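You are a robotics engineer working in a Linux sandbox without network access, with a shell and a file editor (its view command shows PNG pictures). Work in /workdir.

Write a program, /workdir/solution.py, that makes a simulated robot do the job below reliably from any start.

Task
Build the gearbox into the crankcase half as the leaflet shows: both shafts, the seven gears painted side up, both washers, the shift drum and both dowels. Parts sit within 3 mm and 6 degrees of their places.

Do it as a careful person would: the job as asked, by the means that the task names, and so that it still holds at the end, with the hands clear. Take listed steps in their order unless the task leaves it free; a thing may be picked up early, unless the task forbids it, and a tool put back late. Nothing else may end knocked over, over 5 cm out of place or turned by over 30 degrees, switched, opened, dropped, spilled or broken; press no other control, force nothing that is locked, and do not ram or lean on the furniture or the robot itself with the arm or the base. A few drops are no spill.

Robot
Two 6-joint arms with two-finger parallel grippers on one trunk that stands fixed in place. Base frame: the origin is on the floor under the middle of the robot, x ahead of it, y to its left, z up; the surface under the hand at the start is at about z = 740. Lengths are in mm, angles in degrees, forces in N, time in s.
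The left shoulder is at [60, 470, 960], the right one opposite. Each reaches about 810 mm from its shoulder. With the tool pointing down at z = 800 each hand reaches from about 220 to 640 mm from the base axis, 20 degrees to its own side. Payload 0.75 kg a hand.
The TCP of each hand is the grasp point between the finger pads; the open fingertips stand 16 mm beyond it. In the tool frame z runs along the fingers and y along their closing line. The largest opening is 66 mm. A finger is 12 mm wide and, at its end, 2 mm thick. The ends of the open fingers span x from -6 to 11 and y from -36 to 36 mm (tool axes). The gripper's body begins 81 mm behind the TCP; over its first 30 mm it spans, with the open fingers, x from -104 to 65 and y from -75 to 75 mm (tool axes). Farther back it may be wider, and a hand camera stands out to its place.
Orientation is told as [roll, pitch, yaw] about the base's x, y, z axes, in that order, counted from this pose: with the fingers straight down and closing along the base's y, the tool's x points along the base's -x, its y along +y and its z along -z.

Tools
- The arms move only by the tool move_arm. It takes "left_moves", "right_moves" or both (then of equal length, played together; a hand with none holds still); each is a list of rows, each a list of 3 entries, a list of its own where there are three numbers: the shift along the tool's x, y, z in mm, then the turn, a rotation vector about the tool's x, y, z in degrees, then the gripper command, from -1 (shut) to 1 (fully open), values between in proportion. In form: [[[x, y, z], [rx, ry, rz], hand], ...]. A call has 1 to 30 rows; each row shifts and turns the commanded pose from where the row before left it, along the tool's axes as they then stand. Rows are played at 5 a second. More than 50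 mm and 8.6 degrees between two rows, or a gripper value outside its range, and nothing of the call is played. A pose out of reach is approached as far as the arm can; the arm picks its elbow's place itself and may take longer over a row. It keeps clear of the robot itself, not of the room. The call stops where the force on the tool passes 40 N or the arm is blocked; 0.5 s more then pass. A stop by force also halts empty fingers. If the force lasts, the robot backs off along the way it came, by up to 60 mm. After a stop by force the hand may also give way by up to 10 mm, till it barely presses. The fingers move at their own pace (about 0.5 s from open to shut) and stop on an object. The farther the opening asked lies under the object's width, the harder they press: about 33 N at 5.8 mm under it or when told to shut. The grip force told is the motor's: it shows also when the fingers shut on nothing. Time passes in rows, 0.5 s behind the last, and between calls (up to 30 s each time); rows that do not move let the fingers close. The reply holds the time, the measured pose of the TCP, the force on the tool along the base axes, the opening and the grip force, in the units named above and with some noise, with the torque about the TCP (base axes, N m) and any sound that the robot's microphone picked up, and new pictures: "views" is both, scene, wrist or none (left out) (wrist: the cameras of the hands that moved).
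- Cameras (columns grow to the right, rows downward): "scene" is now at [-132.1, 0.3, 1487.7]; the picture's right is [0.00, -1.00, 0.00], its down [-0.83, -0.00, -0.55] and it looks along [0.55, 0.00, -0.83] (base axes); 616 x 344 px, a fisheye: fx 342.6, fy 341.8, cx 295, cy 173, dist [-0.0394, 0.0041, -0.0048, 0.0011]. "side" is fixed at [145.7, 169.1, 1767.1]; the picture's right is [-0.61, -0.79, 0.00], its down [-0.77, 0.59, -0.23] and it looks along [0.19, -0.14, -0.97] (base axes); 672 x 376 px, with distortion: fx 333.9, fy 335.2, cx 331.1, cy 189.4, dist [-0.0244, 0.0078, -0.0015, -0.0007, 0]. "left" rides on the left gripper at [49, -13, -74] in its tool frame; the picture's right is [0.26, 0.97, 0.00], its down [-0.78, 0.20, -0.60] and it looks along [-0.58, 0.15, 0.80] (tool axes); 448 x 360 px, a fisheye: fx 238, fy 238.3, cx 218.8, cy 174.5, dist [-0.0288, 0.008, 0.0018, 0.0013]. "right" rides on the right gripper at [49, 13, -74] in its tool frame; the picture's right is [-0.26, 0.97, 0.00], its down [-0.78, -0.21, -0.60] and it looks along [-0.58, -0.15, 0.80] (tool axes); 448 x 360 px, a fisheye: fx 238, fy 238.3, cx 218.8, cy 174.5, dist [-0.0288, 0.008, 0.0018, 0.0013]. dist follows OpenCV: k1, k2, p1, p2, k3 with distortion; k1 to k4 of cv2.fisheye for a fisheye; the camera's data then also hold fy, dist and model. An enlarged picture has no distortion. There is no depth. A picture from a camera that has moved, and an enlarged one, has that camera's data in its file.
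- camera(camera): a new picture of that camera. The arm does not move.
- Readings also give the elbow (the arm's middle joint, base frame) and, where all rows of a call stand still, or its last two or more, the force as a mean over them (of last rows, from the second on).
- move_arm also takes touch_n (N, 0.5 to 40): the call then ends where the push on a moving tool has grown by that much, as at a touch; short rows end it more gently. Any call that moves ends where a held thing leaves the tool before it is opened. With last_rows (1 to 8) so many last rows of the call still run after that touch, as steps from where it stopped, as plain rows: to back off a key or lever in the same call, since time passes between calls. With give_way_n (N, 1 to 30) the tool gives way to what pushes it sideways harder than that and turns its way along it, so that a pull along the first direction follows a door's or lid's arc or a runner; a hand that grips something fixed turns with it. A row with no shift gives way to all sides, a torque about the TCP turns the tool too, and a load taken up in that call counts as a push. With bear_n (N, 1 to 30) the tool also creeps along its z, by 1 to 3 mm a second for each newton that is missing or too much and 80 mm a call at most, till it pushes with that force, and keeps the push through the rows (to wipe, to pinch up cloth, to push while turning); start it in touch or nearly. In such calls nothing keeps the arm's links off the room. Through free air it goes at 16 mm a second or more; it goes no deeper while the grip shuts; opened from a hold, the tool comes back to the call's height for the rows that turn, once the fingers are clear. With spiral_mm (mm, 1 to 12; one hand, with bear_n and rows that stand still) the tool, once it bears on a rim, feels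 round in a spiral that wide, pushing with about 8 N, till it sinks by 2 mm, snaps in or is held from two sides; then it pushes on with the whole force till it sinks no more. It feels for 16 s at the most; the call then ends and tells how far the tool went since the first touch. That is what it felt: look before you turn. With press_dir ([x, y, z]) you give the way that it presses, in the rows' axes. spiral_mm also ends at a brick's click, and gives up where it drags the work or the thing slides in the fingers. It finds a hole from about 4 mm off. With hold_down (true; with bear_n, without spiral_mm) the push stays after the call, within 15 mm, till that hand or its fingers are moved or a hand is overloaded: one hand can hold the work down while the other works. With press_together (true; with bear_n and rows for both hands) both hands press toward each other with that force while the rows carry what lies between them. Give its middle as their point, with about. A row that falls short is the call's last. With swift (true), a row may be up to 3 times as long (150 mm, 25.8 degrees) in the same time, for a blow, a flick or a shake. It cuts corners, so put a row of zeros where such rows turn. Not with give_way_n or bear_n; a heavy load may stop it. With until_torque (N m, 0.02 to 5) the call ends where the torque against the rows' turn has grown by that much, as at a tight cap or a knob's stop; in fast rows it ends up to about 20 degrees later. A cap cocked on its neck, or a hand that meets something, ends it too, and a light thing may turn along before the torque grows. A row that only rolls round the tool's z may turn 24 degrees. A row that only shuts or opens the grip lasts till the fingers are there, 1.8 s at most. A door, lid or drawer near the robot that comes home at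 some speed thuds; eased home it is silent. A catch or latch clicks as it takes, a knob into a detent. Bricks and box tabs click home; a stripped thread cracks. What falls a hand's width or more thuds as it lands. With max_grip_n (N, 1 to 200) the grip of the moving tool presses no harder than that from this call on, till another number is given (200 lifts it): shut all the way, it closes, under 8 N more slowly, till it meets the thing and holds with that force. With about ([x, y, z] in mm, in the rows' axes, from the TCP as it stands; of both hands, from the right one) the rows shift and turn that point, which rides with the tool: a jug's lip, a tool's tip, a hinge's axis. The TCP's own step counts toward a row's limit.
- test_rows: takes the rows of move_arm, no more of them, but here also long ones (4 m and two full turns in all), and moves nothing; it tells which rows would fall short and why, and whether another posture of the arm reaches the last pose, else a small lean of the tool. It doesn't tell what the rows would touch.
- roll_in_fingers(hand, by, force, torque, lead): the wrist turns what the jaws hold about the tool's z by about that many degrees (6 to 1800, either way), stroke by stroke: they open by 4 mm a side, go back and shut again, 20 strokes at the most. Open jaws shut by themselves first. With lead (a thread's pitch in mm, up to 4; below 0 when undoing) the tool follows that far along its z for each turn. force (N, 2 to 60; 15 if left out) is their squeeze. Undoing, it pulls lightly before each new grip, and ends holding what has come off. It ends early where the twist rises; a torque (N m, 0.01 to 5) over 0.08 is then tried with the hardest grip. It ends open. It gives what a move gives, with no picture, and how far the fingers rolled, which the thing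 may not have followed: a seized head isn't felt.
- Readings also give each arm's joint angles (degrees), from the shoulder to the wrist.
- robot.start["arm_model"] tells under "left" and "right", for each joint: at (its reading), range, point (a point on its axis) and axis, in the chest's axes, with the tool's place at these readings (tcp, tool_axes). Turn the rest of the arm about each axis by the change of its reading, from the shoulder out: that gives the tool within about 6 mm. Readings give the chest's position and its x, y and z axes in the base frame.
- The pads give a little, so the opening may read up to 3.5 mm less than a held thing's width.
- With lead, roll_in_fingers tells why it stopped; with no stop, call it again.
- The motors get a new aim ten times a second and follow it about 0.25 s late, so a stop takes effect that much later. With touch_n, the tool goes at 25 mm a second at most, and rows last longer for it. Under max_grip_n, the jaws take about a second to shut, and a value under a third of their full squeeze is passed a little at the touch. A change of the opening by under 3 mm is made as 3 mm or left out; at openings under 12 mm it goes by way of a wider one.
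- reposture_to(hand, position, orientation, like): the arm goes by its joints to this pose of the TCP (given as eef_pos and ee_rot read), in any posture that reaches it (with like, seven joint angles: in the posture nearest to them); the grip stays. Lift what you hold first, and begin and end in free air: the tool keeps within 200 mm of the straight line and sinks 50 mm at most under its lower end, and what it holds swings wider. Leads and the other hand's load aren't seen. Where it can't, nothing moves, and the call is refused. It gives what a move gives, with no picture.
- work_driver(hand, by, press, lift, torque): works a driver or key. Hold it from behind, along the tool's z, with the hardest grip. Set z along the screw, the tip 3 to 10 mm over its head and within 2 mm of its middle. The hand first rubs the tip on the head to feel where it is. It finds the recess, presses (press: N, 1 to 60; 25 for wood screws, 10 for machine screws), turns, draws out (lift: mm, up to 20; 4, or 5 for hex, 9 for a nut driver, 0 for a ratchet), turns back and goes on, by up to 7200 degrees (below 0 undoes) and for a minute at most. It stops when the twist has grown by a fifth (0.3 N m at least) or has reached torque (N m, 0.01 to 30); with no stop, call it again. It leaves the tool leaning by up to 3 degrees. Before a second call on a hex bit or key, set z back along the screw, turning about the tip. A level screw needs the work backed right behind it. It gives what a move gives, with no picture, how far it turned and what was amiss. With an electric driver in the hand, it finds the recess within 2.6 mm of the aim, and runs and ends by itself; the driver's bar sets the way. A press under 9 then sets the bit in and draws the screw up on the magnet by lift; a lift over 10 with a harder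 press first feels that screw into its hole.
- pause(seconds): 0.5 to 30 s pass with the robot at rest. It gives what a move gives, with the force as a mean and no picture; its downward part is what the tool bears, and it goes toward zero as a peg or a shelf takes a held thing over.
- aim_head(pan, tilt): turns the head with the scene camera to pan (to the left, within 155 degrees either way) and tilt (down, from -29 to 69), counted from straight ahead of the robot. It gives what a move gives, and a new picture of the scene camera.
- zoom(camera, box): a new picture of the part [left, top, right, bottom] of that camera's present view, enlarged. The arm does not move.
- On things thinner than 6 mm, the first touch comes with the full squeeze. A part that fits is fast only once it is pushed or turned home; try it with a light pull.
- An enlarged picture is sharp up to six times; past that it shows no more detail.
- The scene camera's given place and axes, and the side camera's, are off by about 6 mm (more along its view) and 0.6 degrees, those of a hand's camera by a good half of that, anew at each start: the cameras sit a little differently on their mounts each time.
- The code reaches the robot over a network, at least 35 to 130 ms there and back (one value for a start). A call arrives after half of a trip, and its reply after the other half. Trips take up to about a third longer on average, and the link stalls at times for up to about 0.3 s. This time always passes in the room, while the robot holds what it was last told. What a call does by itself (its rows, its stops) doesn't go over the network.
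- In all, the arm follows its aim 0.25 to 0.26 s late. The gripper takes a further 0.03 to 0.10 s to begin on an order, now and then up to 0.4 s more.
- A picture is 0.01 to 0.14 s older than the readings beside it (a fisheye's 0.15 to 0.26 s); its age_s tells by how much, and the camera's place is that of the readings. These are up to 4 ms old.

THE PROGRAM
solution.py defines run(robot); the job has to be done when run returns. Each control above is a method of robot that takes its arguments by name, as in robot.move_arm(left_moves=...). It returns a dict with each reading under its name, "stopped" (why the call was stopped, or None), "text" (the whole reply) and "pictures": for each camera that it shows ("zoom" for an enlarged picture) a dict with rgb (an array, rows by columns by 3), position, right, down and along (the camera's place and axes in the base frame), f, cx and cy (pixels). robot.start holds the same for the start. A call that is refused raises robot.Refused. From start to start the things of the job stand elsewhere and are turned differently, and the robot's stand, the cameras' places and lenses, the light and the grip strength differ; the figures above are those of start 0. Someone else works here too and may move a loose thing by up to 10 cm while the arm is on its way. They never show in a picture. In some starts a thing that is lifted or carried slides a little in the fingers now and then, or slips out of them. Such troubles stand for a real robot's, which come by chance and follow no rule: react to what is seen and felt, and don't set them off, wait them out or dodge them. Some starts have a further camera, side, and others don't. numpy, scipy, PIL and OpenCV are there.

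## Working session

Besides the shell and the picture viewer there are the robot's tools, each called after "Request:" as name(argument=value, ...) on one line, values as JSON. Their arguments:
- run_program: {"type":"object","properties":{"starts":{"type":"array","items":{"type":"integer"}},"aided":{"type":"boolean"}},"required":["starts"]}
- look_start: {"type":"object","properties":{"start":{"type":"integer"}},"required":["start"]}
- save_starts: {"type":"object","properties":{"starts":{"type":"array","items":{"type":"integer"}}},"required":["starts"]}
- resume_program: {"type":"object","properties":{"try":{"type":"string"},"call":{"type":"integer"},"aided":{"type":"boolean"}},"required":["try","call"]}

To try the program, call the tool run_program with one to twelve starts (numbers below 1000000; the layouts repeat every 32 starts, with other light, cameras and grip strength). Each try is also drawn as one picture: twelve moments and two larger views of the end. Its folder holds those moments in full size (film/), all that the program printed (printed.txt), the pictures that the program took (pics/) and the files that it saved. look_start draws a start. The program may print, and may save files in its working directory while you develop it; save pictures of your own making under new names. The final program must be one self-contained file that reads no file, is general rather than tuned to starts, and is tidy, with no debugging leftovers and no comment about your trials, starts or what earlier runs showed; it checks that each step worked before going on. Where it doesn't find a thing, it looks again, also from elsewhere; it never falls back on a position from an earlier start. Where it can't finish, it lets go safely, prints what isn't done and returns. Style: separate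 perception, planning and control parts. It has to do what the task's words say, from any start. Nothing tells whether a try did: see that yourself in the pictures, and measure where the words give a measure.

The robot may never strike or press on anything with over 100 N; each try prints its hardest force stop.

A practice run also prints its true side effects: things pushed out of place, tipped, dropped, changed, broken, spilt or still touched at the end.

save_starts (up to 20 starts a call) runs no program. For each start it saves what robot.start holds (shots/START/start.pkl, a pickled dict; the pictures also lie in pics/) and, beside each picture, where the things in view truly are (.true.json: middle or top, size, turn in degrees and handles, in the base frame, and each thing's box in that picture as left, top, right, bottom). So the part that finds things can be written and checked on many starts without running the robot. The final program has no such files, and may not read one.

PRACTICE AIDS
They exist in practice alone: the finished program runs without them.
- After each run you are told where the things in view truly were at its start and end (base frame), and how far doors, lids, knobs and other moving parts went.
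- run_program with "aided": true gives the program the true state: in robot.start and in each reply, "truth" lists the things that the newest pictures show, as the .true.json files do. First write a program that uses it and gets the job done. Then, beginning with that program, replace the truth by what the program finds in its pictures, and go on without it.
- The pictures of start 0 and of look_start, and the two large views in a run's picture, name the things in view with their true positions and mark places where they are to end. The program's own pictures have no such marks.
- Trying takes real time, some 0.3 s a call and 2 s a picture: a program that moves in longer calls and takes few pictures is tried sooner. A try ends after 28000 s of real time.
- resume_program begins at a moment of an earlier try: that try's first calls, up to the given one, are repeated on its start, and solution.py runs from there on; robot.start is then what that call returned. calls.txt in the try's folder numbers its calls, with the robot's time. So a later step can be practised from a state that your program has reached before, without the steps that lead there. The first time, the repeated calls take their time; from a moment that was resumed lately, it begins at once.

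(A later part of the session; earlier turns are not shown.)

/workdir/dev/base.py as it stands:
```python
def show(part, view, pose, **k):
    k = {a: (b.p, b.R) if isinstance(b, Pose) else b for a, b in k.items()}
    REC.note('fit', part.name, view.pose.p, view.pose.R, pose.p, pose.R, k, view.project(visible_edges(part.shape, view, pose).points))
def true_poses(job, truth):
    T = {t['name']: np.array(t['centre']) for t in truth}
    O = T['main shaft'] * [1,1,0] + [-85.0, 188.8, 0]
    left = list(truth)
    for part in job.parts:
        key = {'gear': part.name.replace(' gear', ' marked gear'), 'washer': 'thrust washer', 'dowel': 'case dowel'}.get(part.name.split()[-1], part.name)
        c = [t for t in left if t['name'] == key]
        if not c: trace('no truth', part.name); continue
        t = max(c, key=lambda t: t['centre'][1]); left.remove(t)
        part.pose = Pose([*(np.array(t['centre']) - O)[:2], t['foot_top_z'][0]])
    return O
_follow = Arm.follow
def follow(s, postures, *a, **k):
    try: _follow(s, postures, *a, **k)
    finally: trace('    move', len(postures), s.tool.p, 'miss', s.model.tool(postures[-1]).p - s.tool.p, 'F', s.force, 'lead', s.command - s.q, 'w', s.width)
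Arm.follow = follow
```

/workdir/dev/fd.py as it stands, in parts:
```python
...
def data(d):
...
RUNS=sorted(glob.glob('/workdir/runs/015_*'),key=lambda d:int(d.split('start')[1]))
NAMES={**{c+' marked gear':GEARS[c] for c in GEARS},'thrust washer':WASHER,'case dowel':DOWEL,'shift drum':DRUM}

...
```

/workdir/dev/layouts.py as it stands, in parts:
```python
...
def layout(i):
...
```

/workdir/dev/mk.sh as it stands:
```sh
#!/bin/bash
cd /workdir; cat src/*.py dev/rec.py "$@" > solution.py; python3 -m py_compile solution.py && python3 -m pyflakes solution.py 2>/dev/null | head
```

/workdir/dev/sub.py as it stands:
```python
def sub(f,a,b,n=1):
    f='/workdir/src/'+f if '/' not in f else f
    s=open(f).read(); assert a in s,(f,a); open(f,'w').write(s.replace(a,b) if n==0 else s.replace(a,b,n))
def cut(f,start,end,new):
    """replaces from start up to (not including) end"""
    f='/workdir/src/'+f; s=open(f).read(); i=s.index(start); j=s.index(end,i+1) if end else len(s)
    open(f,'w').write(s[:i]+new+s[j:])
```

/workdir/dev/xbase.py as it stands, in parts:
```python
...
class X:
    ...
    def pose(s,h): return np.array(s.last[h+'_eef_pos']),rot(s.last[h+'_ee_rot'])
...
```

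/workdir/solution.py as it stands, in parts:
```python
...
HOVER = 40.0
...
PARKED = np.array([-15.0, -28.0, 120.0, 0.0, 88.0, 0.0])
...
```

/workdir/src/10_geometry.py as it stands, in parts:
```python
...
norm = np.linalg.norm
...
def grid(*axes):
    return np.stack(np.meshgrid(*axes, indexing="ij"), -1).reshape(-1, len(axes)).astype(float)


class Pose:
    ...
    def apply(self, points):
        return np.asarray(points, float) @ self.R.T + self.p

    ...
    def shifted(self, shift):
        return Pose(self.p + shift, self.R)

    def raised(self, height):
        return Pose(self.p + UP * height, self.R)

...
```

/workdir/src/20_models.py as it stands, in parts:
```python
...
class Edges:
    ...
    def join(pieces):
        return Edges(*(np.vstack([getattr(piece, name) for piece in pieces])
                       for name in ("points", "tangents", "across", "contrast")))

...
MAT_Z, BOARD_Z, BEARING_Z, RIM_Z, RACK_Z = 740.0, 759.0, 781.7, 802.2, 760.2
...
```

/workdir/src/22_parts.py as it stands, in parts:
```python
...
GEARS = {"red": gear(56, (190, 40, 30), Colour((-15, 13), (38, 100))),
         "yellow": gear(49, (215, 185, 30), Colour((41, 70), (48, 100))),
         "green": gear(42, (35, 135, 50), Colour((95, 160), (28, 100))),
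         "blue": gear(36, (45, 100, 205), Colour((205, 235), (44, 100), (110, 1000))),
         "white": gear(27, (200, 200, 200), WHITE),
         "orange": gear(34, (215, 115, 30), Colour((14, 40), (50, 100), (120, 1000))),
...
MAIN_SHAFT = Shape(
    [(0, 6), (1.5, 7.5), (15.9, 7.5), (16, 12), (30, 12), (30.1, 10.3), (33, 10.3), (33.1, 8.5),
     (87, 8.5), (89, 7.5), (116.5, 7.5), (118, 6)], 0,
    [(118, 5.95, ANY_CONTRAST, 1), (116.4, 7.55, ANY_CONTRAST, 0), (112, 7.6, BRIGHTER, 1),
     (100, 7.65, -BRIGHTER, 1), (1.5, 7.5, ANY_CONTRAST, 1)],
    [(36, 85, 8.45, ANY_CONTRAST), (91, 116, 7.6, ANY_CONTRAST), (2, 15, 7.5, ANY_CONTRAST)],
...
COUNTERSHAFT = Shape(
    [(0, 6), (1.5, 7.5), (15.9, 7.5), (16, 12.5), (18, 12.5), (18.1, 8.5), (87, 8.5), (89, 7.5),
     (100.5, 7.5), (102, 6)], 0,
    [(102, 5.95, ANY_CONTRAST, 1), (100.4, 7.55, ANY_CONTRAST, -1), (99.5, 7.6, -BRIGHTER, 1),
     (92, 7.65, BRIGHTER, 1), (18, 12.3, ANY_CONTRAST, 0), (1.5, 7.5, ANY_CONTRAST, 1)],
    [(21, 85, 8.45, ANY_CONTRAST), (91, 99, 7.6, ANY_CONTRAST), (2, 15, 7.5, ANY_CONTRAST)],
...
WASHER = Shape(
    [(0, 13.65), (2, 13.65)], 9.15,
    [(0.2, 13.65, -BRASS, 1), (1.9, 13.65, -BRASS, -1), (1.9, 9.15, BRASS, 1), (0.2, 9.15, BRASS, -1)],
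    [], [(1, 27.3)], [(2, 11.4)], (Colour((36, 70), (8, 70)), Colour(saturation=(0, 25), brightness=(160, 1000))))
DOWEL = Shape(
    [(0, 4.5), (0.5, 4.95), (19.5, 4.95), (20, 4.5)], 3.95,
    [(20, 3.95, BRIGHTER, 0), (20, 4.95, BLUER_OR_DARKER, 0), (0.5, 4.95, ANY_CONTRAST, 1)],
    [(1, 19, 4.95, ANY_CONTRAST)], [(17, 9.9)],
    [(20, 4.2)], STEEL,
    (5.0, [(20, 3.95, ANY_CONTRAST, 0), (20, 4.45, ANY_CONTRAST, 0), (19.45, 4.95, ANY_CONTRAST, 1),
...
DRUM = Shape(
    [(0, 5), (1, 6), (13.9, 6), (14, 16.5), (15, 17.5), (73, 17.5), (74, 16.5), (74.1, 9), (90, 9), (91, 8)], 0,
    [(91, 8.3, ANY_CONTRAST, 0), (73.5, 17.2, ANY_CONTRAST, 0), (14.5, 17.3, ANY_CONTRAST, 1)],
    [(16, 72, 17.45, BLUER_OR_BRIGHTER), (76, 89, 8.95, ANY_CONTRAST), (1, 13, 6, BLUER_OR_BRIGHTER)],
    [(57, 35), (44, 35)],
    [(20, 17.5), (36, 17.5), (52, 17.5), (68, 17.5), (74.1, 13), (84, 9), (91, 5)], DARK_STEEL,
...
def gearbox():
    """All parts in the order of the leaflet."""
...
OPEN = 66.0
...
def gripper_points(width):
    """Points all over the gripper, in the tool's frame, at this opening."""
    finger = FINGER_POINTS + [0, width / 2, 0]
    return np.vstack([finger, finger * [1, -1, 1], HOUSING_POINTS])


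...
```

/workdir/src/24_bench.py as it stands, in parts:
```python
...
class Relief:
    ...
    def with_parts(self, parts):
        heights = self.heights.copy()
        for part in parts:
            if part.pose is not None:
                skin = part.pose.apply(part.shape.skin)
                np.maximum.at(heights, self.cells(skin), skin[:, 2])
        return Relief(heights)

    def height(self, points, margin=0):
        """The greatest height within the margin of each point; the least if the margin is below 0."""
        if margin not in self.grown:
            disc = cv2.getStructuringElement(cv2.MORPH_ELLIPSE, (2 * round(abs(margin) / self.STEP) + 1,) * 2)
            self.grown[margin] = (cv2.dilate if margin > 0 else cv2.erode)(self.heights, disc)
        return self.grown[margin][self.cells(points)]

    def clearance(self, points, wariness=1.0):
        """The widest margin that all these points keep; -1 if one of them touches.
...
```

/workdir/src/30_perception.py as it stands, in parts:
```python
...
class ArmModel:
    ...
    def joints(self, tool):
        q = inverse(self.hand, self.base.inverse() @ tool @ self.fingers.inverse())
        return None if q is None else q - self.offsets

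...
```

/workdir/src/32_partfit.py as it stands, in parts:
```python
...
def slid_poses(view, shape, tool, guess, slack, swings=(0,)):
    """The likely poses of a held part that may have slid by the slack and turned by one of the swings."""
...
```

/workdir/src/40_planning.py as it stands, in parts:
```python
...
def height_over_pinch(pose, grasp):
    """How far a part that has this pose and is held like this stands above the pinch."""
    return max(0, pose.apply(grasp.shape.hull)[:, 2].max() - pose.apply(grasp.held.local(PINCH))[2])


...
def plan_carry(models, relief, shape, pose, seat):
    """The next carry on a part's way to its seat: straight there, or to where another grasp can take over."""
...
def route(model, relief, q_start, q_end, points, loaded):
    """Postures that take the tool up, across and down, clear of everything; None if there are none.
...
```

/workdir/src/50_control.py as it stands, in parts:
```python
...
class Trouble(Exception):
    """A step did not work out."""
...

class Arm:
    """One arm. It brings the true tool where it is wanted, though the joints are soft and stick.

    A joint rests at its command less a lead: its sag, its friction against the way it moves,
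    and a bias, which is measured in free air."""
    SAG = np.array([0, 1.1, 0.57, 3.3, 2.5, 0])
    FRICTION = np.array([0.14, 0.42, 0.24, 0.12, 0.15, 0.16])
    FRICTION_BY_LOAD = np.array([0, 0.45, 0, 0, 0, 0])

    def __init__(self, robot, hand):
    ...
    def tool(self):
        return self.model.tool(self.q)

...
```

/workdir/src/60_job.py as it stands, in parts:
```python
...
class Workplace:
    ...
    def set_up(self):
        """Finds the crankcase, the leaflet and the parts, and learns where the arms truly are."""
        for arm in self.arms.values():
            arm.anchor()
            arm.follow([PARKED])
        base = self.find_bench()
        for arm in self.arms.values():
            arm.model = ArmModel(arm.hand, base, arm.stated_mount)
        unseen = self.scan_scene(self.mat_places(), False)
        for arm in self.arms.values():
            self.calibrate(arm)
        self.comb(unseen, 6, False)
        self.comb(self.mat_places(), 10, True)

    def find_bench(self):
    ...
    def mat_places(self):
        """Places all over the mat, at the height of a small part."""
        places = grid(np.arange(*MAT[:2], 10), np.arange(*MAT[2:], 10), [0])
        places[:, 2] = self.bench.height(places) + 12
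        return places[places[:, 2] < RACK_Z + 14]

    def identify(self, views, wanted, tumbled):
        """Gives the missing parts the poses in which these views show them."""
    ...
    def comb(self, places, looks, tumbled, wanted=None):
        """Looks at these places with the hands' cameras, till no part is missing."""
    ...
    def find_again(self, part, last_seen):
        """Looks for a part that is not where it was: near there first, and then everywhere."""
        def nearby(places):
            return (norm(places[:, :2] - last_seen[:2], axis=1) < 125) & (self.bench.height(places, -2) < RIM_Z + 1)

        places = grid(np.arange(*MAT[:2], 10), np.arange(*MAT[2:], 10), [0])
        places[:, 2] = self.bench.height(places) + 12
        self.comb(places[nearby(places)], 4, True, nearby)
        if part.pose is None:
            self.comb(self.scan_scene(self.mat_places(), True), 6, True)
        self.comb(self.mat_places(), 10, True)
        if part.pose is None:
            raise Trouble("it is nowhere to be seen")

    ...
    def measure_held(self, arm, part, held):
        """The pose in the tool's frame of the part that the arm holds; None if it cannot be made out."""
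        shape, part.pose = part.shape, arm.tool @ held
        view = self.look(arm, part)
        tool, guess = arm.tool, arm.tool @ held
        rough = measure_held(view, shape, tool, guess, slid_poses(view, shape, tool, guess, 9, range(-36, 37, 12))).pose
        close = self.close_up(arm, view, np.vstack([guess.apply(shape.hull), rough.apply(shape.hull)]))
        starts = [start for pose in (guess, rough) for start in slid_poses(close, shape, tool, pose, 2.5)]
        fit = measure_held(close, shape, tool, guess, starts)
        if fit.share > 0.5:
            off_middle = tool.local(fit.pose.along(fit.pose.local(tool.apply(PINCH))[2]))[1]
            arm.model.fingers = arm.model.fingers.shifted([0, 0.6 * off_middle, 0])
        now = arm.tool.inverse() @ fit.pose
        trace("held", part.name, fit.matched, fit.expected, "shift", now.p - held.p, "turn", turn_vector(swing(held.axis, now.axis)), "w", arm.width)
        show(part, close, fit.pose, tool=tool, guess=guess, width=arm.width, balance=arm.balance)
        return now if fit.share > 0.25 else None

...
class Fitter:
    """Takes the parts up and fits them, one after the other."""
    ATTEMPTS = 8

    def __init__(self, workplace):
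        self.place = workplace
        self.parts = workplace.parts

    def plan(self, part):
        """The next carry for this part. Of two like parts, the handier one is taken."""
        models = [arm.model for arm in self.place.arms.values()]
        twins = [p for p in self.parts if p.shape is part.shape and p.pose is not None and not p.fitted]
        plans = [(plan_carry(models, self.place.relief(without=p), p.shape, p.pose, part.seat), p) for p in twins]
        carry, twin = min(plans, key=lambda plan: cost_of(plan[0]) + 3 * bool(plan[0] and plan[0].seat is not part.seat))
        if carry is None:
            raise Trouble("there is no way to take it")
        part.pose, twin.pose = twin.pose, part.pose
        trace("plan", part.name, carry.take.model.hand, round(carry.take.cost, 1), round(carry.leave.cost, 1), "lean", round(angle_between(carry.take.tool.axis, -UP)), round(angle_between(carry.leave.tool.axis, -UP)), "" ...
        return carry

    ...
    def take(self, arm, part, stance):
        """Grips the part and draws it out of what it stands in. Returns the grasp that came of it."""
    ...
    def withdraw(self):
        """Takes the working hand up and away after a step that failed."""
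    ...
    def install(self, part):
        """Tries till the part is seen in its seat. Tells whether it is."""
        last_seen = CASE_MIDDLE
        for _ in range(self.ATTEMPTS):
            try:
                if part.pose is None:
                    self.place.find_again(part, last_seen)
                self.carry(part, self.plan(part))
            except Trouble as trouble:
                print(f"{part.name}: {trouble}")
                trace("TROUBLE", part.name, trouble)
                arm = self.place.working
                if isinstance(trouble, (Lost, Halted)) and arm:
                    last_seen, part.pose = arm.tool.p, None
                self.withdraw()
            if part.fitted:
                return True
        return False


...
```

```bash
cd /workdir; python3 - <<'EOF'
exec(open('dev/sub.py').read())
sub('60_job.py','''        fit = measure_held(close, shape, tool, guess, starts)
''','''        fit = measure_held(close, shape, tool, guess, starts)
        if fit.share < 0.7:
            slid = [guess.shifted(tool.R @ shift) for shift in grid([-5, 0, 5], [0], [-5, 0, 5])]
            starts = [start for pose in slid for start in slid_poses(close, shape, tool, pose, 2.5, range(-24, 25, 12))]
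            fit = measure_held(close, shape, tool, guess, [fit.pose, *starts])
''')
EOF
cat > dev/p5.py <<'EOF'
exec(open('/workdir/dev/layouts.py').read())
from multiprocessing import Pool
def check(model,relief,q0,q1,points,loaded):
    t=time.time(); r=route(model,relief,q0,q1,points,loaded); t=time.time()-t
    if r is None: return 'NOWAY'
    qs=np.vstack([np.linspace(a,b,8) for a,b in zip([q0]+r[:-1],r)]); T=[model.tool(q) for q in qs]
    cl=[relief.clearance(x.apply(points)) for x in T]; low=[x.apply(points)[:,2].min() for x in T]
    L=sum(norm(a.p-b.p) for a,b in zip(T,T[1:]))
    far=[c for c,x in zip(cl,T) if norm(x.p[:2]-T[0].p[:2])>8 and norm(x.p[:2]-T[-1].p[:2])>8]
    return f'{len(r)}p {L:.0f}/{norm(T[0].p-T[-1].p):.0f} cl{min(cl)}/{min(far,default=99)} top{max(low):.0f}'
def one(i):
    O,bench,parts,models=layout(i); out=[]; now={m.hand:PARKED for m in models}
    for part in parts:
        if part.pose is None: part.pose=part.seat.pose; continue
        relief=bench.with_parts([p for p in parts if p is not part])
        c=plan_carry(models,relief,part.shape,part.pose,part.seat)
        if c:
            m=c.take.model; g=c.take.grasp
            over=m.joints(c.take.tool.raised(height_over_pinch(part.pose,g)+HOVER))
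            a=check(m,bench.with_parts(parts),now[m.hand],over,gripper_points(OPEN)[::3],False)
            sunk=max(0,bench.height(part.pose.p)-part.pose.p[2]); q0=m.joints(c.take.tool.raised(sunk+1 if sunk>5 else 0))
            q1=m.joints(c.leave.tool.raised(c.seat.mouth-(c.leave.tool@g.held).p[2]+22))
            b=check(m,relief,q0,q1,np.vstack([gripper_points(g.width)[::3],g.held.apply(part.shape.hull)]),True)
            now[m.hand]=q1
            out.append(f'  {part.name[:9]:9s} {a:32s} | {b}')
        part.pose=part.seat.pose
    return f'{i}:\n'+'\n'.join(out)
with Pool(2) as P:
    for l in P.imap(one,[int(a) for a in sys.argv[1:]] or range(32)): print(l,flush=True)
EOF
export OMP_NUM_THREADS=1; time python3 dev/p5.py 0 7 18 22
```

```text
0:
  main shaf 1p 454/419 cl18/18 top1026       | 8p 277/212 cl0/10 top820
  countersh 7p 318/244 cl10/10 top902        | 11p 338/208 cl0/10 top856
  red gear  5p 488/427 cl18/18 top1026       | 10p 430/319 cl0/10 top902
  green gea 9p 310/229 cl10/10 top900        | 8p 351/253 cl0/10 top902
  blue gear 7p 260/156 cl10/10 top886        | 11p 286/210 cl0/10 top902
  white gea 11p 380/297 cl10/10 top900       | 11p 377/300 cl0/10 top906
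  orange ge 9p 283/214 cl10/10 top902        | 10p 305/241 cl0/10 top906
  purple ge 5p 318/267 cl18/18 top908        | 11p 373/291 cl0/10 top906
  countersh 11p 327/259 cl10/10 top908       | 10p 329/246 cl0/10 top901
  main shaf 7p 364/304 cl18/18 top890        | 12p 444/357 cl0/10 top904
  shift dru 1p 260/258 cl18/18 top905        | 18p 404/250 cl0/10 top871
  left dowe 11p 319/236 cl10/10 top877       | 21p 604/403 cl0/10 top902
  right dow 19p 582/430 cl10/10 top902       | 9p 302/234 cl0/18 top824
7:
  main shaf 1p 548/485 cl18/18 top1034       | 8p 273/210 cl0/10 top820
  countersh 9p 318/243 cl10/10 top902        | 10p 342/207 cl0/10 top856
  red gear  5p 568/495 cl18/18 top1026       | 12p 385/290 cl0/10 top902
  yellow ge 9p 385/292 cl10/10 top899        | 12p 420/308 cl0/10 top902
  green gea 12p 349/270 cl10/10 top899       | 9p 379/290 cl0/10 top902
  blue gear 9p 413/317 cl10/10 top897        | 12p 443/336 cl0/10 top902
  white gea 6p 280/229 cl10/10 top891        | 9p 321/250 cl0/10 top906
  orange ge 8p 373/313 cl10/10 top908        | 11p 426/333 cl0/10 top906
  purple ge 8p 257/199 cl10/10 top908        | 11p 293/230 cl0/10 top906
  countersh 9p 303/220 cl6/10 top860         | 11p 338/255 cl-1/10 top898
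  main shaf 9p 338/268 cl10/10 top890        | 10p 370/233 cl0/10 top820
  shift dru 5p 199/152 cl18/18 top864        | 16p 397/224 cl0/10 top884
  left dowe 9p 271/223 cl10/10 top908        | 7p 298/233 cl0/10 top824
  right dow 9p 250/164 cl10/10 top883        | 6p 132/99 cl0/10 top824
18:
  main shaf 1p 486/448 cl18/18 top1028       | 8p 276/211 cl0/10 top820
  countersh 5p 318/243 cl10/10 top901        | 10p 341/208 cl0/10 top856
  red gear  4p 604/510 cl18/18 top1026       | 10p 359/226 cl-1/10 top820
  yellow ge 7p 332/193 cl18/18 top845        | 13p 419/311 cl0/10 top902
  green gea 14p 408/316 cl10/10 top902       | 13p 443/337 cl0/10 top902
  blue gear 11p 381/294 cl10/10 top902       | 14p 410/310 cl0/10 top902
  white gea 11p 333/266 cl10/10 top891       | 11p 346/276 cl0/10 top906
  orange ge 11p 321/194 cl10/10 top899       | 11p 320/247 cl0/10 top906
  purple ge 9p 213/165 cl6/10 top908         | 11p 243/202 cl0/10 top906
  countersh 8p 301/241 cl10/10 top907        | 18p 366/235 cl-1/10 top898
  main shaf 5p 352/289 cl18/18 top889        | 9p 432/343 cl0/10 top903
  shift dru 1p 227/226 cl18/18 top905        | 14p 386/226 cl0/10 top872
  left dowe 10p 216/178 cl10/10 top907       | 7p 250/189 cl0/10 top824
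  right dow 15p 404/326 cl10/10 top875       | 9p 312/245 cl0/10 top824
22:
  main shaf 1p 487/449 cl18/18 top1032       | 8p 275/211 cl0/10 top820
  countersh 7p 313/244 cl10/10 top902        | 10p 338/208 cl0/10 top856
  red gear  5p 668/563 cl18/18 top1029       | 9p 417/279 cl0/10 top821
  yellow ge 6p 340/200 cl18/18 top845        | 6p 330/202 cl0/18 top815
  green gea 6p 294/159 cl18/18 top845        | 5p 288/161 cl0/18 top815
  blue gear 6p 241/108 cl18/18 top846        | 5p 235/108 cl0/18 top816
  white gea 10p 321/204 cl10/10 top890       | 10p 344/263 cl0/10 top906
  orange ge 12p 246/190 cl10/10 top908       | 12p 279/222 cl0/10 top906
  purple ge 10p 223/173 cl10/10 top908       | 11p 258/208 cl0/10 top906
  countersh 7p 304/242 cl10/10 top908        | 10p 313/236 cl0/10 top898
  main shaf 5p 313/260 cl10/18 top889        | 11p 405/318 cl-1/10 top906
  shift dru 1p 365/346 cl18/18 top908        | 12p 421/301 cl0/10 top831
  left dowe 6p 233/105 cl18/18 top845        | 6p 183/132 cl0/10 top824
  right dow 9p 326/243 cl10/10 top877        | 7p 257/196 cl0/10 top824
real	0m40.591s
user	1m16.069s
sys	0m0.585s
```

```bash
cd /workdir; cat dev/f7.py | head -60; cat dev/f5.py | head -40
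```

```text
exec(open('/workdir/dev/fd.py').read())
for d in RUNS[:12:2]:
    log,notes=load(d); out=[]
    sc=[n for n in notes if n[1]=='scene'][0]; cam=Pose(sc[2],sc[3])
    for n in notes:
        if n[1] in('view','tile'):
            p=picture(log,n[0]); v=View(p,cam) if n[1]=='tile' else View(p,Pose(n[3],n[4]),1,[Fingers(Pose(n[5],n[6]),n[7])]); raw=p['rgb'].astype(np.float32)
            f=grid([-45,-30,30,45],[-60,-40,-20,0],[781]); f=f[v.sees(f)]
            m=grid([-170,-120],[-100,-50,0,50,100,150,200],[740]); m=m[v.sees(m)]
            out.append(log[n[0]][1]['camera'][0]+('z' if log[n[0]][0]=='zoom' else '')+':'+(f'{np.median(sample(raw,v.project(f)).max(1)):.0f}' if len(f)>3 else '-')+'/'+(f'{np.median(sample(raw,v.project(m)).max(1)):.0f}' if len(m)>2 else '-'))
    print(d[-7:],' '.join(out))
exec(open('/workdir/dev/fd.py').read())
name=sys.argv[1]; half=float(sys.argv[2]); src=sys.argv[3]; ims=[]; labs=[]
for d in RUNS:
    D=data(d)
    for t in D['truth']:
        if t['name']!=name: continue
        vs=[v for v in (D['tiles'] if src=='t' else D['hands'][1::2]) if v.sees(t['b'][None]+UP*5)[0] and v.framed(t['b'][None],25)[0]]
        for v in vs[:1]:
            c=v.project(t['b']); r=half*v.scale(t['b']); S=200
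            M=np.array([[S/2/r,0,S/2-c[0]*S/2/r],[0,S/2/r,S/2-c[1]*S/2/r]])
            ims.append(np.clip(cv2.warpAffine(v.rgb,M,(S,S),flags=cv2.INTER_CUBIC),0,255).astype(np.uint8)); labs.append(d.split('start')[1])
montage(ims,8,sys.argv[4],labs)
```

```bash
cd /workdir; cat dev/f6.py; grep -l "identify" dev/*.py
```

```text
exec(open('/workdir/dev/fd.py').read())
from collections import defaultdict
C=defaultdict(list)
def feat(c):
    h=cv2.cvtColor(c.reshape(1,-1,3).astype(np.float32),cv2.COLOR_RGB2HSV)[0]; h[:,0]=(h[:,0]+30)%360-30; h[:,1]*=100; return h
    l=np.log(c+12); return np.stack([l[...,0]-l[...,2], l[...,1]-(l[...,0]+l[...,2])/2, l.mean(-1)],-1)
for d in RUNS:
    D=data(d)
    for kind,vs in (('t',D['tiles']),('h',D['hands'][1::2])):
      for v in vs:
        pts=np.array([[-40,-60,781.],[40,0,781],[-30,-90,781],[30,-30,781]]); s=v.sees(pts)
        if s.any(): C['case',kind].append(feat(sample(v.rgb,v.project(pts[s]))).mean(0))
        pts=grid([-170,-120],[-100,0,100,200],[740]); s=v.sees(pts)
        if s.sum()>2: C['mat',kind].append(np.median(feat(sample(v.rgb,v.project(pts[s]))),0))
        pts=grid([10,50],[-170,-200],[760]); s=v.sees(pts)
        if s.sum()>2: C['wood',kind].append(np.median(feat(sample(v.rgb,v.project(pts[s]))),0))
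        for t in D['truth']:
            shape=NAMES.get(t['name'])
            if shape is None or t['tilt']>5 or not v.sees(t['b'][None]+UP*5)[0] or not v.framed(t['b'][None],25)[0]: continue
            p=Pose([*t['b'][:2],t['foot_top_z'][0]]); f=measure_resting([v],shape,p,3); p=f.pose
            if f.share<0.4: continue
            rings={DRUM:[(30,17.5),(45,17.5),(60,17.5),(74,13),(91,4)],WASHER:[(2,11.4)],DOWEL:[(20,2)]}.get(shape,[(15,10.3)])
            pts=np.vstack([circle(16)*r+UP*z for z,r in rings]); pts=pts[~shape.hides(pts,p.local(v.pose.p),-0.35)]
            pts=p.apply(pts); pts=pts[v.sees(pts)]
            if len(pts)>4: C[t['name'],kind].append(np.median(feat(sample(v.rgb,v.project(pts))),0))
            if shape is DOWEL: C['dowel ring',kind].append(np.median(feat(sample(v.rgb,v.project(p.apply(circle(16)*4.5+UP*20)))),0))
for k in sorted(C):
    a=np.array(C[k]); print(f'{k[0]:20s}',k[1],len(a),'med',np.median(a,0),'min',a.min(0),'max',a.max(0))
```

```bash
cd /workdir; cat > dev/f8.py <<'EOF'
exec(open('/workdir/dev/fd.py').read())
from multiprocessing import Pool
def one(d):
    D=data(d); parts=gearbox(); bench=D['bench']; t0=time.time(); out=[]
    low=lambda places: bench.height(places,-2)<RACK_Z+2
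    def ident(views,tag):
        for v in views: v.blockers=v.blockers+parts
        for shape in (MAIN_SHAFT, COUNTERSHAFT, *GEARS.values(), DRUM, WASHER, DOWEL):
            ps=[p for p in parts if p.pose is None and p.shape is shape]
            if ps:
                for p,pose in zip(ps,identify(views,bench,parts,shape,low,False)): p.pose=pose; p.tag=tag
    ident(D['tiles'],'t')
    for k,v in enumerate(D['hands'][1::2]): ident([v],f'h{k}')
    for p in parts:
        key={'gear':p.name.replace(' gear',' marked gear'),'washer':'thrust washer','dowel':'case dowel'}.get(p.name.split()[-1],p.name)
        if p.pose is None: out.append(f'{p.name} MISSING'); continue
        e=min([norm(t['b']-p.middle) for t in D['truth'] if t['name']==key],default=-1)
        if e>3 or e<0 or p.tag!='t': out.append(f'{p.name} {p.tag} {e:.1f}')
    return f"{d[-7:]} {time.time()-t0:.0f}s "+' | '.join(out)
with Pool(2) as P:
    for l in P.imap(one,RUNS): print(l,flush=True)
EOF
export OMP_NUM_THREADS=1; time python3 dev/f8.py
```

```text
_start2 28s 
_start3 24s right dowel h1 0.7
_start4 27s right dowel h4 1.0
start10 25s right dowel h2 0.8
start11 28s 
start12 28s 
start13 25s 
start14 34s 
start16 31s 
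start17 28s shift drum t 4.8 | right dowel h2 0.3
start25 33s 
start26 31s 
real	2m57.601s
user	5m40.551s
sys	0m2.453s
```

```bash
cd /workdir; python3 - <<'EOF'
exec(open('dev/sub.py').read())
sub('50_control.py','''class Arm:
''','''class Hopeless(Trouble):
    """Another try would change nothing."""


class Arm:
''')
sub('60_job.py','raise Trouble("it is nowhere to be seen")','raise Hopeless("it is nowhere to be seen")')
sub('60_job.py','raise Trouble("there is no way to take it")','raise Hopeless("there is no way to take it")')
sub('60_job.py','''                self.withdraw()
            if part.fitted:''','''                self.withdraw()
                if isinstance(trouble, Hopeless):
                    break
            if part.fitted:''')
sub('60_job.py','ATTEMPTS = 8','ATTEMPTS = 5')
sub('60_job.py','self.comb(self.mat_places(), 10, True)\n        if part.pose is None:','self.comb(self.mat_places(), 3, True)\n        if part.pose is None:')
EOF
dev/mk.sh dev/base.py
```

```text
(no output)
```

Request:
run_program(starts=[33,35,36,38,40,41,45,47,48,49,51,52])

```text
start 33: the program ran to its end; ended at 972 s after 551 calls; force stops 0; side effects: none; picture: runs/017_start33/film.png
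truly, at the start (base frame, mm): main shaft middle [550.0, -255.0, 803.0], turned 90.0 degrees; countershaft middle [500.0, -305.0, 795.0], turned 90.0 degrees; red marked gear middle [462.0, 121.0, 748.0], turned -79.0 degrees; yellow marked gear middle [328.0, 109.0, 748.0], turned -32.0 degrees; green marked gear middle [370.0, 182.0, 748.0], turned 90.0 degrees; blue marked gear middle [309.0, 191.0, 748.0], turned -179.0 degrees; white marked gear middle [289.0, -84.0, 748.0], turned -163.0 degrees; orange marked gear middle [323.0, -148.0, 748.0], turned -132.0 degrees; purple marked gear middle [354.0, -46.0, 748.0], turned 154.0 degrees; thrust washer middle [330.0, -205.0, 741.0], turned 86.0 degrees; case dowel middle [400.0, -379.0, 750.0], turned -113.0 degrees; thrust washer middle [294.0, -334.0, 741.0], turned 77.0 degrees; case dowel middle [283.0, 27.0, 750.0], turned 176.0 degrees; shift drum middle [605.0, -339.0, 785.0], turned -180.0 degrees; yellow bullet plug middle [374.0, -436.0, 746.0], turned 0.0 degrees; red bullet plug middle [302.0, -436.0, 746.0], turned 0.0 degrees
truly, at the end (base frame, mm): main shaft middle [465.0, -66.0, 825.0], turned 106.0 degrees; countershaft middle [465.0, -105.0, 817.0], turned 150.0 degrees; red marked gear middle [465.0, -105.0, 792.0], turned -18.0 degrees; yellow marked gear middle [465.0, -105.0, 808.0], turned -32.0 degrees; green marked gear middle [465.0, -105.0, 823.0], turned 59.0 degrees; blue marked gear middle [465.0, -105.0, 838.0], turned 91.0 degrees; white marked gear middle [465.0, -66.0, 807.0], turned -129.0 degrees; orange marked gear middle [465.0, -66.0, 823.0], turned -69.0 degrees; purple marked gear middle [465.0, -66.0, 838.0], turned -125.0 degrees; thrust washer middle [464.0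, -105.0, 846.0], turned 115.0 degrees; case dowel middle [400.0, -379.0, 750.0], turned -113.0 degrees; thrust washer middle [401.0, -63.0, 772.0], turned -88.0 degrees; case dowel middle [283.0, 27.0, 750.0], turned 176.0 degrees; shift drum middle [605.0, -339.0, 785.0], turned -180.0 degrees; white bullet plug middle [338.0, -466.0, 746.0], turned 0.0 degrees; red bullet plug middle [302.0, -436.0, 746.0], turned 0.0 degrees
main shaft's washer: it left the fingers
main shaft's washer: it is nowhere to be seen
Not fitted: main shaft's washer, shift drum, left dowel, right dowel
calls 552 real 1519 cpu 201

start 35: the program did not end by itself; ended at 16 s after 14 calls; force stops 0; side effects: none; picture: runs/017_start35/film.png
truly, at the start (base frame, mm): main shaft middle [550.0, -55.0, 803.0], turned 90.0 degrees; countershaft middle [500.0, -105.0, 795.0], turned 90.0 degrees; red marked gear middle [502.0, 333.0, 748.0], turned 24.0 degrees; yellow marked gear middle [357.0, 316.0, 748.0], turned -147.0 degrees; green marked gear middle [297.0, 399.0, 748.0], turned -131.0 degrees; blue marked gear middle [428.0, 352.0, 748.0], turned 105.0 degrees; white marked gear middle [344.0, 15.0, 748.0], turned 175.0 degrees; orange marked gear middle [273.0, 303.0, 748.0], turned -88.0 degrees; purple marked gear middle [308.0, 241.0, 748.0], turned 16.0 degrees; thrust washer middle [335.0, -53.0, 748.0], turned 100.0 degrees; case dowel middle [271.0, -20.0, 750.0], turned 27.0 degrees; thrust washer middle [283.0, -99.0, 741.0], turned 96.0 degrees; case dowel middle [585.0, 165.0, 750.0], turned 73.0 degrees; shift drum middle [302.0, 113.0, 785.0], turned -6.0 degrees; yellow bullet plug middle [374.0, -236.0, 746.0], turned 0.0 degrees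; red bullet plug middle [302.0, -236.0, 746.0], turned 0.0 degrees
truly, at the end (base frame, mm): main shaft middle [550.0, -55.0, 803.0], turned 90.0 degrees; countershaft middle [500.0, -105.0, 795.0], turned 90.0 degrees; red marked gear middle [502.0, 333.0, 748.0], turned 24.0 degrees; yellow marked gear middle [357.0, 316.0, 748.0], turned -147.0 degrees; green marked gear middle [297.0, 399.0, 748.0], turned -131.0 degrees; blue marked gear middle [428.0, 352.0, 748.0], turned 105.0 degrees; white marked gear middle [344.0, 15.0, 748.0], turned 175.0 degrees; orange marked gear middle [273.0, 303.0, 748.0], turned -88.0 degrees; purple marked gear middle [308.0, 241.0, 748.0], turned 16.0 degrees; thrust washer middle [335.0, -53.0, 748.0], turned 100.0 degrees; case dowel middle [271.0, -20.0, 750.0], turned 27.0 degrees; thrust washer middle [283.0, -99.0, 741.0], turned 96.0 degrees; case dowel middle [585.0, 165.0, 750.0], turned 73.0 degrees; shift drum middle [302.0, 113.0, 785.0], turned -6.0 degrees; white bullet plug middle [338.0, -266.0, 746.0], turned 0.0 degrees; green bullet plug middle [410.0, -286.0, 746.0], turned 0.0 degrees

start 36: the simulator could not run this start; take another

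start 38: the program ran to its end; ended at 1035 s after 541 calls; force stops 0; side effects: none; picture: runs/017_start38/film.png
truly, at the start (base frame, mm): main shaft middle [550.0, -155.0, 803.0], turned 90.0 degrees; countershaft middle [500.0, -205.0, 795.0], turned 90.0 degrees; red marked gear middle [557.0, 301.0, 748.0], turned -3.0 degrees; yellow marked gear middle [460.0, 244.0, 748.0], turned 98.0 degrees; green marked gear middle [307.0, 59.0, 748.0], turned 114.0 degrees; blue marked gear middle [367.0, 266.0, 748.0], turned -88.0 degrees; white marked gear middle [525.0, 211.0, 748.0], turned 82.0 degrees; orange marked gear middle [314.0, 203.0, 748.0], turned 174.0 degrees; purple marked gear middle [335.0, -61.0, 748.0], turned 73.0 degrees; thrust washer middle [335.0, -133.0, 741.0], turned 82.0 degrees; case dowel middle [358.0, -263.0, 750.0], turned 154.0 degrees; thrust washer middle [288.0, -215.0, 741.0], turned 77.0 degrees; case dowel middle [288.0, 1.0, 750.0], turned -40.0 degrees; shift drum middle [285.0, -137.0, 785.0], turned 135.0 degrees; red bullet plug middle [302.0, -336.0, 746.0], turned 0.0 degrees; yellow bullet plug middle [374.0, -336.0, 746.0], turned 0.0 degrees
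truly, at the end (base frame, mm): main shaft middle [465.0, 34.0, 825.0], turned 173.0 degrees; countershaft middle [465.0, -5.0, 817.0], turned 128.0 degrees; red marked gear middle [465.0, -5.0, 792.0], turned -54.0 degrees; yellow marked gear middle [465.0, -5.0, 807.0], turned 77.0 degrees; green marked gear middle [465.0, -5.0, 823.0], turned 124.0 degrees; blue marked gear middle [465.0, -5.0, 838.0], turned -170.0 degrees; white marked gear middle [465.0, 34.0, 807.0], turned 91.0 degrees; orange marked gear middle [465.0, 35.0, 822.0], turned 95.0 degrees; purple marked gear middle [465.0, 34.0, 837.0], turned 42.0 degrees; thrust washer middle [335.0, -133.0, 741.0], turned 82.0 degrees; case dowel middle [358.0, -263.0, 750.0], turned 154.0 degrees; thrust washer middle [465.0, -5.0, 846.0], turned 67.0 degrees; case dowel middle [288.0, 1.0, 750.0], turned -40.0 degrees; shift drum middle [285.0, -137.0, 785.0], turned 135.0 degrees; white bullet plug middle [338.0, -366.0, 746.0], turned 0.0 degrees; red bullet plug middle [302.0, -336.0, 746.0], turned 0.0 degrees
red gear: it is not where it was seen
blue gear: it left the fingers
purple gear: it left the fingers
main shaft's washer: the fingers met something on their way down
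main shaft's washer: the fingers met something on their way down
main shaft's washer: the fingers met something on their way down
main shaft's washer: the fingers met something on their way down
main shaft's washer: the fingers met something on their way down
Not fitted: main shaft's washer, shift drum, left dowel, right dowel
calls 542 real 1518 cpu 206

start 40: the program ran to its end; ended at 1173 s after 685 calls; force stops 0; side effects: none; picture: runs/017_start40/film.png
truly, at the start (base frame, mm): main shaft middle [600.0, -305.0, 803.0], turned 90.0 degrees; countershaft middle [550.0, -355.0, 795.0], turned 90.0 degrees; red marked gear middle [429.0, 126.0, 748.0], turned -73.0 degrees; yellow marked gear middle [619.0, 68.0, 748.0], turned -120.0 degrees; green marked gear middle [531.0, 112.0, 748.0], turned 106.0 degrees; blue marked gear middle [388.0, 27.0, 748.0], turned 83.0 degrees; white marked gear middle [325.0, 86.0, 748.0], turned -146.0 degrees; orange marked gear middle [389.0, -52.0, 748.0], turned 117.0 degrees; purple marked gear middle [344.0, 162.0, 748.0], turned 67.0 degrees; thrust washer middle [363.0, -283.0, 741.0], turned 98.0 degrees; case dowel middle [461.0, -357.0, 750.0], turned -148.0 degrees; thrust washer middle [374.0, -220.0, 741.0], turned 112.0 degrees; case dowel middle [362.0, -126.0, 750.0], turned 10.0 degrees; shift drum middle [374.0, -430.0, 785.0], turned -83.0 degrees; red bullet plug middle [352.0, -486.0, 746.0], turned 0.0 degrees; yellow bullet plug middle [424.0, -486.0, 746.0], turned 0.0 degrees
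truly, at the end (base frame, mm): main shaft middle [515.0, -116.0, 825.0], turned 119.0 degrees; countershaft middle [515.0, -155.0, 817.0], turned 165.0 degrees; red marked gear middle [515.0, -155.0, 792.0], turned -101.0 degrees; yellow marked gear middle [515.0, -155.0, 807.0], turned 123.0 degrees; green marked gear middle [515.0, -155.0, 823.0], turned 85.0 degrees; blue marked gear middle [515.0, -155.0, 838.0], turned 123.0 degrees; white marked gear middle [515.0, -116.0, 807.0], turned -127.0 degrees; orange marked gear middle [515.0, -116.0, 823.0], turned -155.0 degrees; purple marked gear middle [515.0, -116.0, 838.0], turned 30.0 degrees; thrust washer middle [515.0, -116.0, 846.0], turned 49.0 degrees; case dowel middle [447.0, -227.0, 804.0], turned -84.0 degrees; thrust washer middle [514.0, -155.0, 846.0], turned 162.0 degrees; case dowel middle [454.0, -12.0, 804.0], turned 9.0 degrees; shift drum middle [553.0, -194.0, 813.0], turned 143.0 degrees; red bullet plug middle [352.0, -486.0, 746.0], turned 0.0 degrees; white bullet plug middle [388.0, -516.0, 746.0], turned 0.0 degrees
green gear: it sits badly in the fingers
green gear: it is not where it was seen
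shift drum: it is not where it was seen
The gearbox is built.
calls 686 real 1635 cpu 194

start 41: the simulator could not run this start; take another

start 45: the simulator could not run this start; take another

start 47: the simulator could not run this start; take another

start 48: the simulator could not run this start; take another

start 49: the program ran to its end; ended at 1033 s after 634 calls; force stops 0; side effects: none; picture: runs/017_start49/film.png
truly, at the start (base frame, mm): main shaft middle [550.0, -155.0, 803.0], turned 90.0 degrees; countershaft middle [500.0, -205.0, 795.0], turned 90.0 degrees; red marked gear middle [556.0, 270.0, 748.0], turned 100.0 degrees; yellow marked gear middle [467.0, 284.0, 748.0], turned 93.0 degrees; green marked gear middle [351.0, 279.0, 748.0], turned -96.0 degrees; blue marked gear middle [323.0, 142.0, 748.0], turned -26.0 degrees; white marked gear middle [292.0, 209.0, 748.0], turned 165.0 degrees; orange marked gear middle [451.0, 217.0, 748.0], turned 167.0 degrees; purple marked gear middle [326.0, -53.0, 748.0], turned 58.0 degrees; thrust washer middle [343.0, -130.0, 741.0], turned 92.0 degrees; thrust washer middle [326.0, -249.0, 741.0], turned 84.0 degrees; case dowel middle [284.0, 44.0, 750.0], turned 60.0 degrees; shift drum middle [279.0, -183.0, 785.0], turned -144.0 degrees; red bullet plug middle [302.0, -336.0, 746.0], turned 0.0 degrees; yellow bullet plug middle [374.0, -336.0, 746.0], turned 0.0 degrees; white bullet plug middle [338.0, -366.0, 746.0], turned 0.0 degrees
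truly, at the end (base frame, mm): main shaft middle [465.0, 34.0, 825.0], turned 173.0 degrees; countershaft middle [465.0, -4.0, 817.0], turned 124.0 degrees; red marked gear middle [465.0, -5.0, 792.0], turned 59.0 degrees; yellow marked gear middle [465.0, -5.0, 808.0], turned 72.0 degrees; green marked gear middle [465.0, -5.0, 823.0], turned 3.0 degrees; blue marked gear middle [465.0, -5.0, 838.0], turned -94.0 degrees; white marked gear middle [465.0, 35.0, 807.0], turned 84.0 degrees; orange marked gear middle [464.0, 34.0, 823.0], turned 162.0 degrees; purple marked gear middle [465.0, 35.0, 838.0], turned 8.0 degrees; thrust washer middle [465.0, 34.0, 846.0], turned 150.0 degrees; case dowel middle [397.0, -77.0, 804.0], turned 45.0 degrees; thrust washer middle [465.0, -4.0, 846.0], turned 153.0 degrees; case dowel middle [404.0, 138.0, 804.0], turned 69.0 degrees; shift drum middle [503.0, -44.0, 813.0], turned 125.0 degrees; white bullet plug middle [338.0, -366.0, 746.0], turned 0.0 degrees; red bullet plug middle [302.0, -336.0, 746.0], turned 0.0 degrees
right dowel: it sits badly in the fingers
The gearbox is built.
calls 635 real 1586 cpu 172

start 51: the program ran to its end; ended at 1049 s after 580 calls; force stops 0; side effects: none; picture: runs/017_start51/film.png
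truly, at the start (base frame, mm): main shaft middle [550.0, -205.0, 803.0], turned 90.0 degrees; countershaft middle [500.0, -255.0, 795.0], turned 90.0 degrees; red marked gear middle [595.0, 195.0, 748.0], turned 162.0 degrees; yellow marked gear middle [469.0, 203.0, 748.0], turned 32.0 degrees; green marked gear middle [394.0, 170.0, 748.0], turned -12.0 degrees; blue marked gear middle [363.0, 238.0, 748.0], turned 84.0 degrees; white marked gear middle [300.0, 36.0, 748.0], turned -30.0 degrees; orange marked gear middle [330.0, -146.0, 748.0], turned 62.0 degrees; purple marked gear middle [301.0, 138.0, 748.0], turned 60.0 degrees; thrust washer middle [336.0, -201.0, 748.0], turned 96.0 degrees; case dowel middle [307.0, -63.0, 750.0], turned -150.0 degrees; thrust washer middle [311.0, -258.0, 745.0], turned 111.0 degrees; case dowel middle [643.0, -268.0, 750.0], turned 148.0 degrees; shift drum middle [419.0, -334.0, 785.0], turned -168.0 degrees; yellow bullet plug middle [374.0, -386.0, 746.0], turned 0.0 degrees; red bullet plug middle [302.0, -386.0, 746.0], turned 0.0 degrees
truly, at the end (base frame, mm): main shaft middle [465.0, -16.0, 825.0], turned 109.0 degrees; countershaft middle [465.0, -55.0, 817.0], turned 150.0 degrees; red marked gear middle [465.0, -55.0, 792.0], turned 112.0 degrees; yellow marked gear middle [465.0, -55.0, 808.0], turned -37.0 degrees; green marked gear middle [465.0, -55.0, 823.0], turned 58.0 degrees; blue marked gear middle [465.0, -55.0, 838.0], turned -145.0 degrees; white marked gear middle [465.0, -16.0, 807.0], turned -71.0 degrees; orange marked gear middle [465.0, -16.0, 823.0], turned 92.0 degrees; purple marked gear middle [465.0, -16.0, 838.0], turned -19.0 degrees; thrust washer middle [465.0, -55.0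, 846.0], turned 126.0 degrees; case dowel middle [404.0, 88.0, 804.0], turned -142.0 degrees; thrust washer middle [466.0, -16.0, 846.0], turned -83.0 degrees; case dowel middle [397.0, -127.0, 804.0], turned -180.0 degrees; shift drum middle [503.0, -94.0, 813.0], turned -78.0 degrees; white bullet plug middle [338.0, -416.0, 746.0], turned 0.0 degrees; red bullet plug middle [302.0, -386.0, 746.0], turned 0.0 degrees
The gearbox is built.
calls 581 real 1529 cpu 185

start 52: the simulator could not run this start; take another
```

```bash
cd /workdir; free -m; cat /sys/fs/cgroup/memory.max /sys/fs/cgroup/memory.peak /sys/fs/cgroup/memory.events 2>/dev/null; ls runs | grep 017; ls runs/017_start35; cat runs/017_start35/printed.txt; tail -5 runs/017_start35/trace.txt; tail -3 runs/017_start35/calls.txt; df -h /workdir | tail -1
```

```text
               total        used        free      shared  buff/cache   available
Mem:            3984         308        3741          13         118        3676
Swap:              0           0           0
017_start33
017_start35
017_start36
017_start38
017_start40
017_start41
017_start45
017_start47
017_start48
017_start49
017_start51
017_start52
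calls.txt
film
film.png
pics
printed.txt
solution.py
trace.txt
  14 found shift drum [-162.44  -20.49  740.06] [-0.01 -0.    1.  ]
  14     sighting 0.87 [-181.54 -233.19  740.04] [ 0. -0.  1.]
  14     sighting 0.84 [-129.54 -187.02  747.  ] [-0.  0.  1.]
  14 found countershaft's washer [-181.54 -233.19  740.04] [ 0. -0.  1.]
  14 found main shaft's washer [-129.54 -187.02  747.  ] [-0.  0.  1.]
12 16.1 s zoom
13 16.1 s zoom
14 16.3 s zoom
/dev/vda        252G  3.2G   78G   4% /
```

```bash
cd /workdir; for s in 33 38 40 49 51; do echo "== $s"; grep -E "TROUBLE|felt|STOPPED" runs/017_start$s/trace.txt | cut -c1-200; done
```

```text
== 33
 493 STOPPED stopped in row 1 (right hand): the held thing left the tool; the commanded pose is now the measured one
 495 TROUBLE holding it left the fingers
 495 TROUBLE main shaft's washer it left the fingers
 548 TROUBLE main shaft's washer it is nowhere to be seen
== 38
  80 felt [ -4.51  -6.3  858.04] ['time_s: 198.6', 'the right tool went since the first touch: [-2.4, -2.8, -2.6]']
  82 TROUBLE holding it does not find its way in
  97 felt [ -3.1   -3.21 855.02] ['time_s: 242.3', 'the right tool went since the first touch: [-1.2, -1.0, -2.2]']
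  99 TROUBLE holding it does not find its way in
 164 TROUBLE red gear it is not where it was seen
 284 STOPPED stopped in row 8 (left hand): the held thing left the tool; the commanded pose is now the measured one
 286 TROUBLE holding it left the fingers
 286 TROUBLE blue gear it left the fingers
 399 STOPPED stopped in row 7 (left hand): the held thing left the tool; the commanded pose is now the measured one
 401 TROUBLE holding it left the fingers
 401 TROUBLE purple gear it left the fingers
 482 TROUBLE main shaft's washer the fingers met something on their way down
 496 TROUBLE main shaft's washer the fingers met something on their way down
 512 TROUBLE main shaft's washer the fingers met something on their way down
 525 TROUBLE main shaft's washer the fingers met something on their way down
 538 TROUBLE main shaft's washer the fingers met something on their way down
== 40
  80 felt [  0.41   2.19 836.8 ] ['time_s: 189.1', 'the right tool went since the first touch: [0.8, 1.0, -3.0]']
  82 TROUBLE holding it does not find its way in
 307 TROUBLE holding it sits badly in the fingers
 311 TROUBLE holding it sits badly in the fingers
 315 TROUBLE holding it sits badly in the fingers
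 316 TROUBLE green gear it sits badly in the fingers
 325 TROUBLE green gear it is not where it was seen
 584 TROUBLE shift drum it is not where it was seen
== 49
 578 TROUBLE holding it sits badly in the fingers
 582 TROUBLE holding it sits badly in the fingers
 586 TROUBLE holding it sits badly in the fingers
 601 TROUBLE right dowel it sits badly in the fingers
== 51
```

```bash
cd /workdir; dmesg 2>/dev/null | grep -iE "oom|killed" | tail -5; ls runs/017_start36 runs/017_start41; cat runs/017_start36/printed.txt | head; tail -2 runs/017_start36/trace.txt; cat dev/replay.py
```

```text
runs/017_start36:
pics
printed.txt
solution.py
trace.txt

runs/017_start41:
pics
printed.txt
solution.py
trace.txt
  14     sighting 0.83 [-187.54   62.05  740.11] [0.01 0.   1.  ]
  14 found purple gear [-187.54   62.05  740.11] [0.01 0.   1.  ]
"""replays a try offline with its own solution.py and collects the inputs of the fits"""
import sys; sys.path.insert(0,'/workdir/dev')
from off import *
from multiprocessing import Pool
class Done(BaseException): pass
class Fake:
    class Refused(Exception): pass
    def __init__(s,log,upto): s.log=log; s.i=0; s.start=log[0][2]; s.upto=upto
    def __getattr__(s,name):
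        def call(**k):
            s.i+=1
            if s.i>=min(s.upto,len(s.log)) or s.log[s.i][0]!=name: raise Done()
            r=s.log[s.i][2]
            if 'refused' in r: raise s.Refused()
            return r
        return call
def one(a):
    run,upto=a
    d='/workdir/runs/'+run; log,notes=load(d); os.makedirs('/tmp/rp',exist_ok=True); os.chdir('/tmp/rp')
    G={'__name__':'sol'}; import types; m=types.ModuleType('sol'); sys.modules['sol']=m; G=m.__dict__
    exec(open(d+'/solution.py').read(),G)
    R=Fake(log,upto); out=[]; G['trace']=lambda *a:None; G['show']=lambda *a:None; G['print']=lambda *a:None
    P=lambda p:None if p is None else (p.p,p.R)
    W=G['Workplace']; mh=W.measure_held; f=G['measure_held']; cur={}
    def hook(views,shape,tool,guess,slack):
        if slack==3:
            out.append(dict(run=run,i=R.i,name=cur['part'].name,view=P(views[0].pose),balance=cur['arm'].balance,tool=P(tool),width=cur['arm'].width,guess=P(guess),parts=[P(p.pose) for p in cur['w'].parts]))
        return f(views,shape,tool,guess,slack)
    def mh2(s,arm,part,held):
        cur.update(w=s,arm=arm,part=part); return mh(s,arm,part,held)
    G['measure_held']=hook; W.measure_held=mh2
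    try: G['main'](R)
    except Done: pass
    print(run,'got to',R.i,len(out),flush=True)
    return out
if __name__=='__main__':
    with Pool(2) as P: res=sum(P.map(one,[('016_start0',525),('016_start2',520),('016_start7',480),('016_start18',490),('016_start22',585),('016_start24',250)],1),[])
    pickle.dump(res,open('/workdir/dev/held.pkl','wb'))
```

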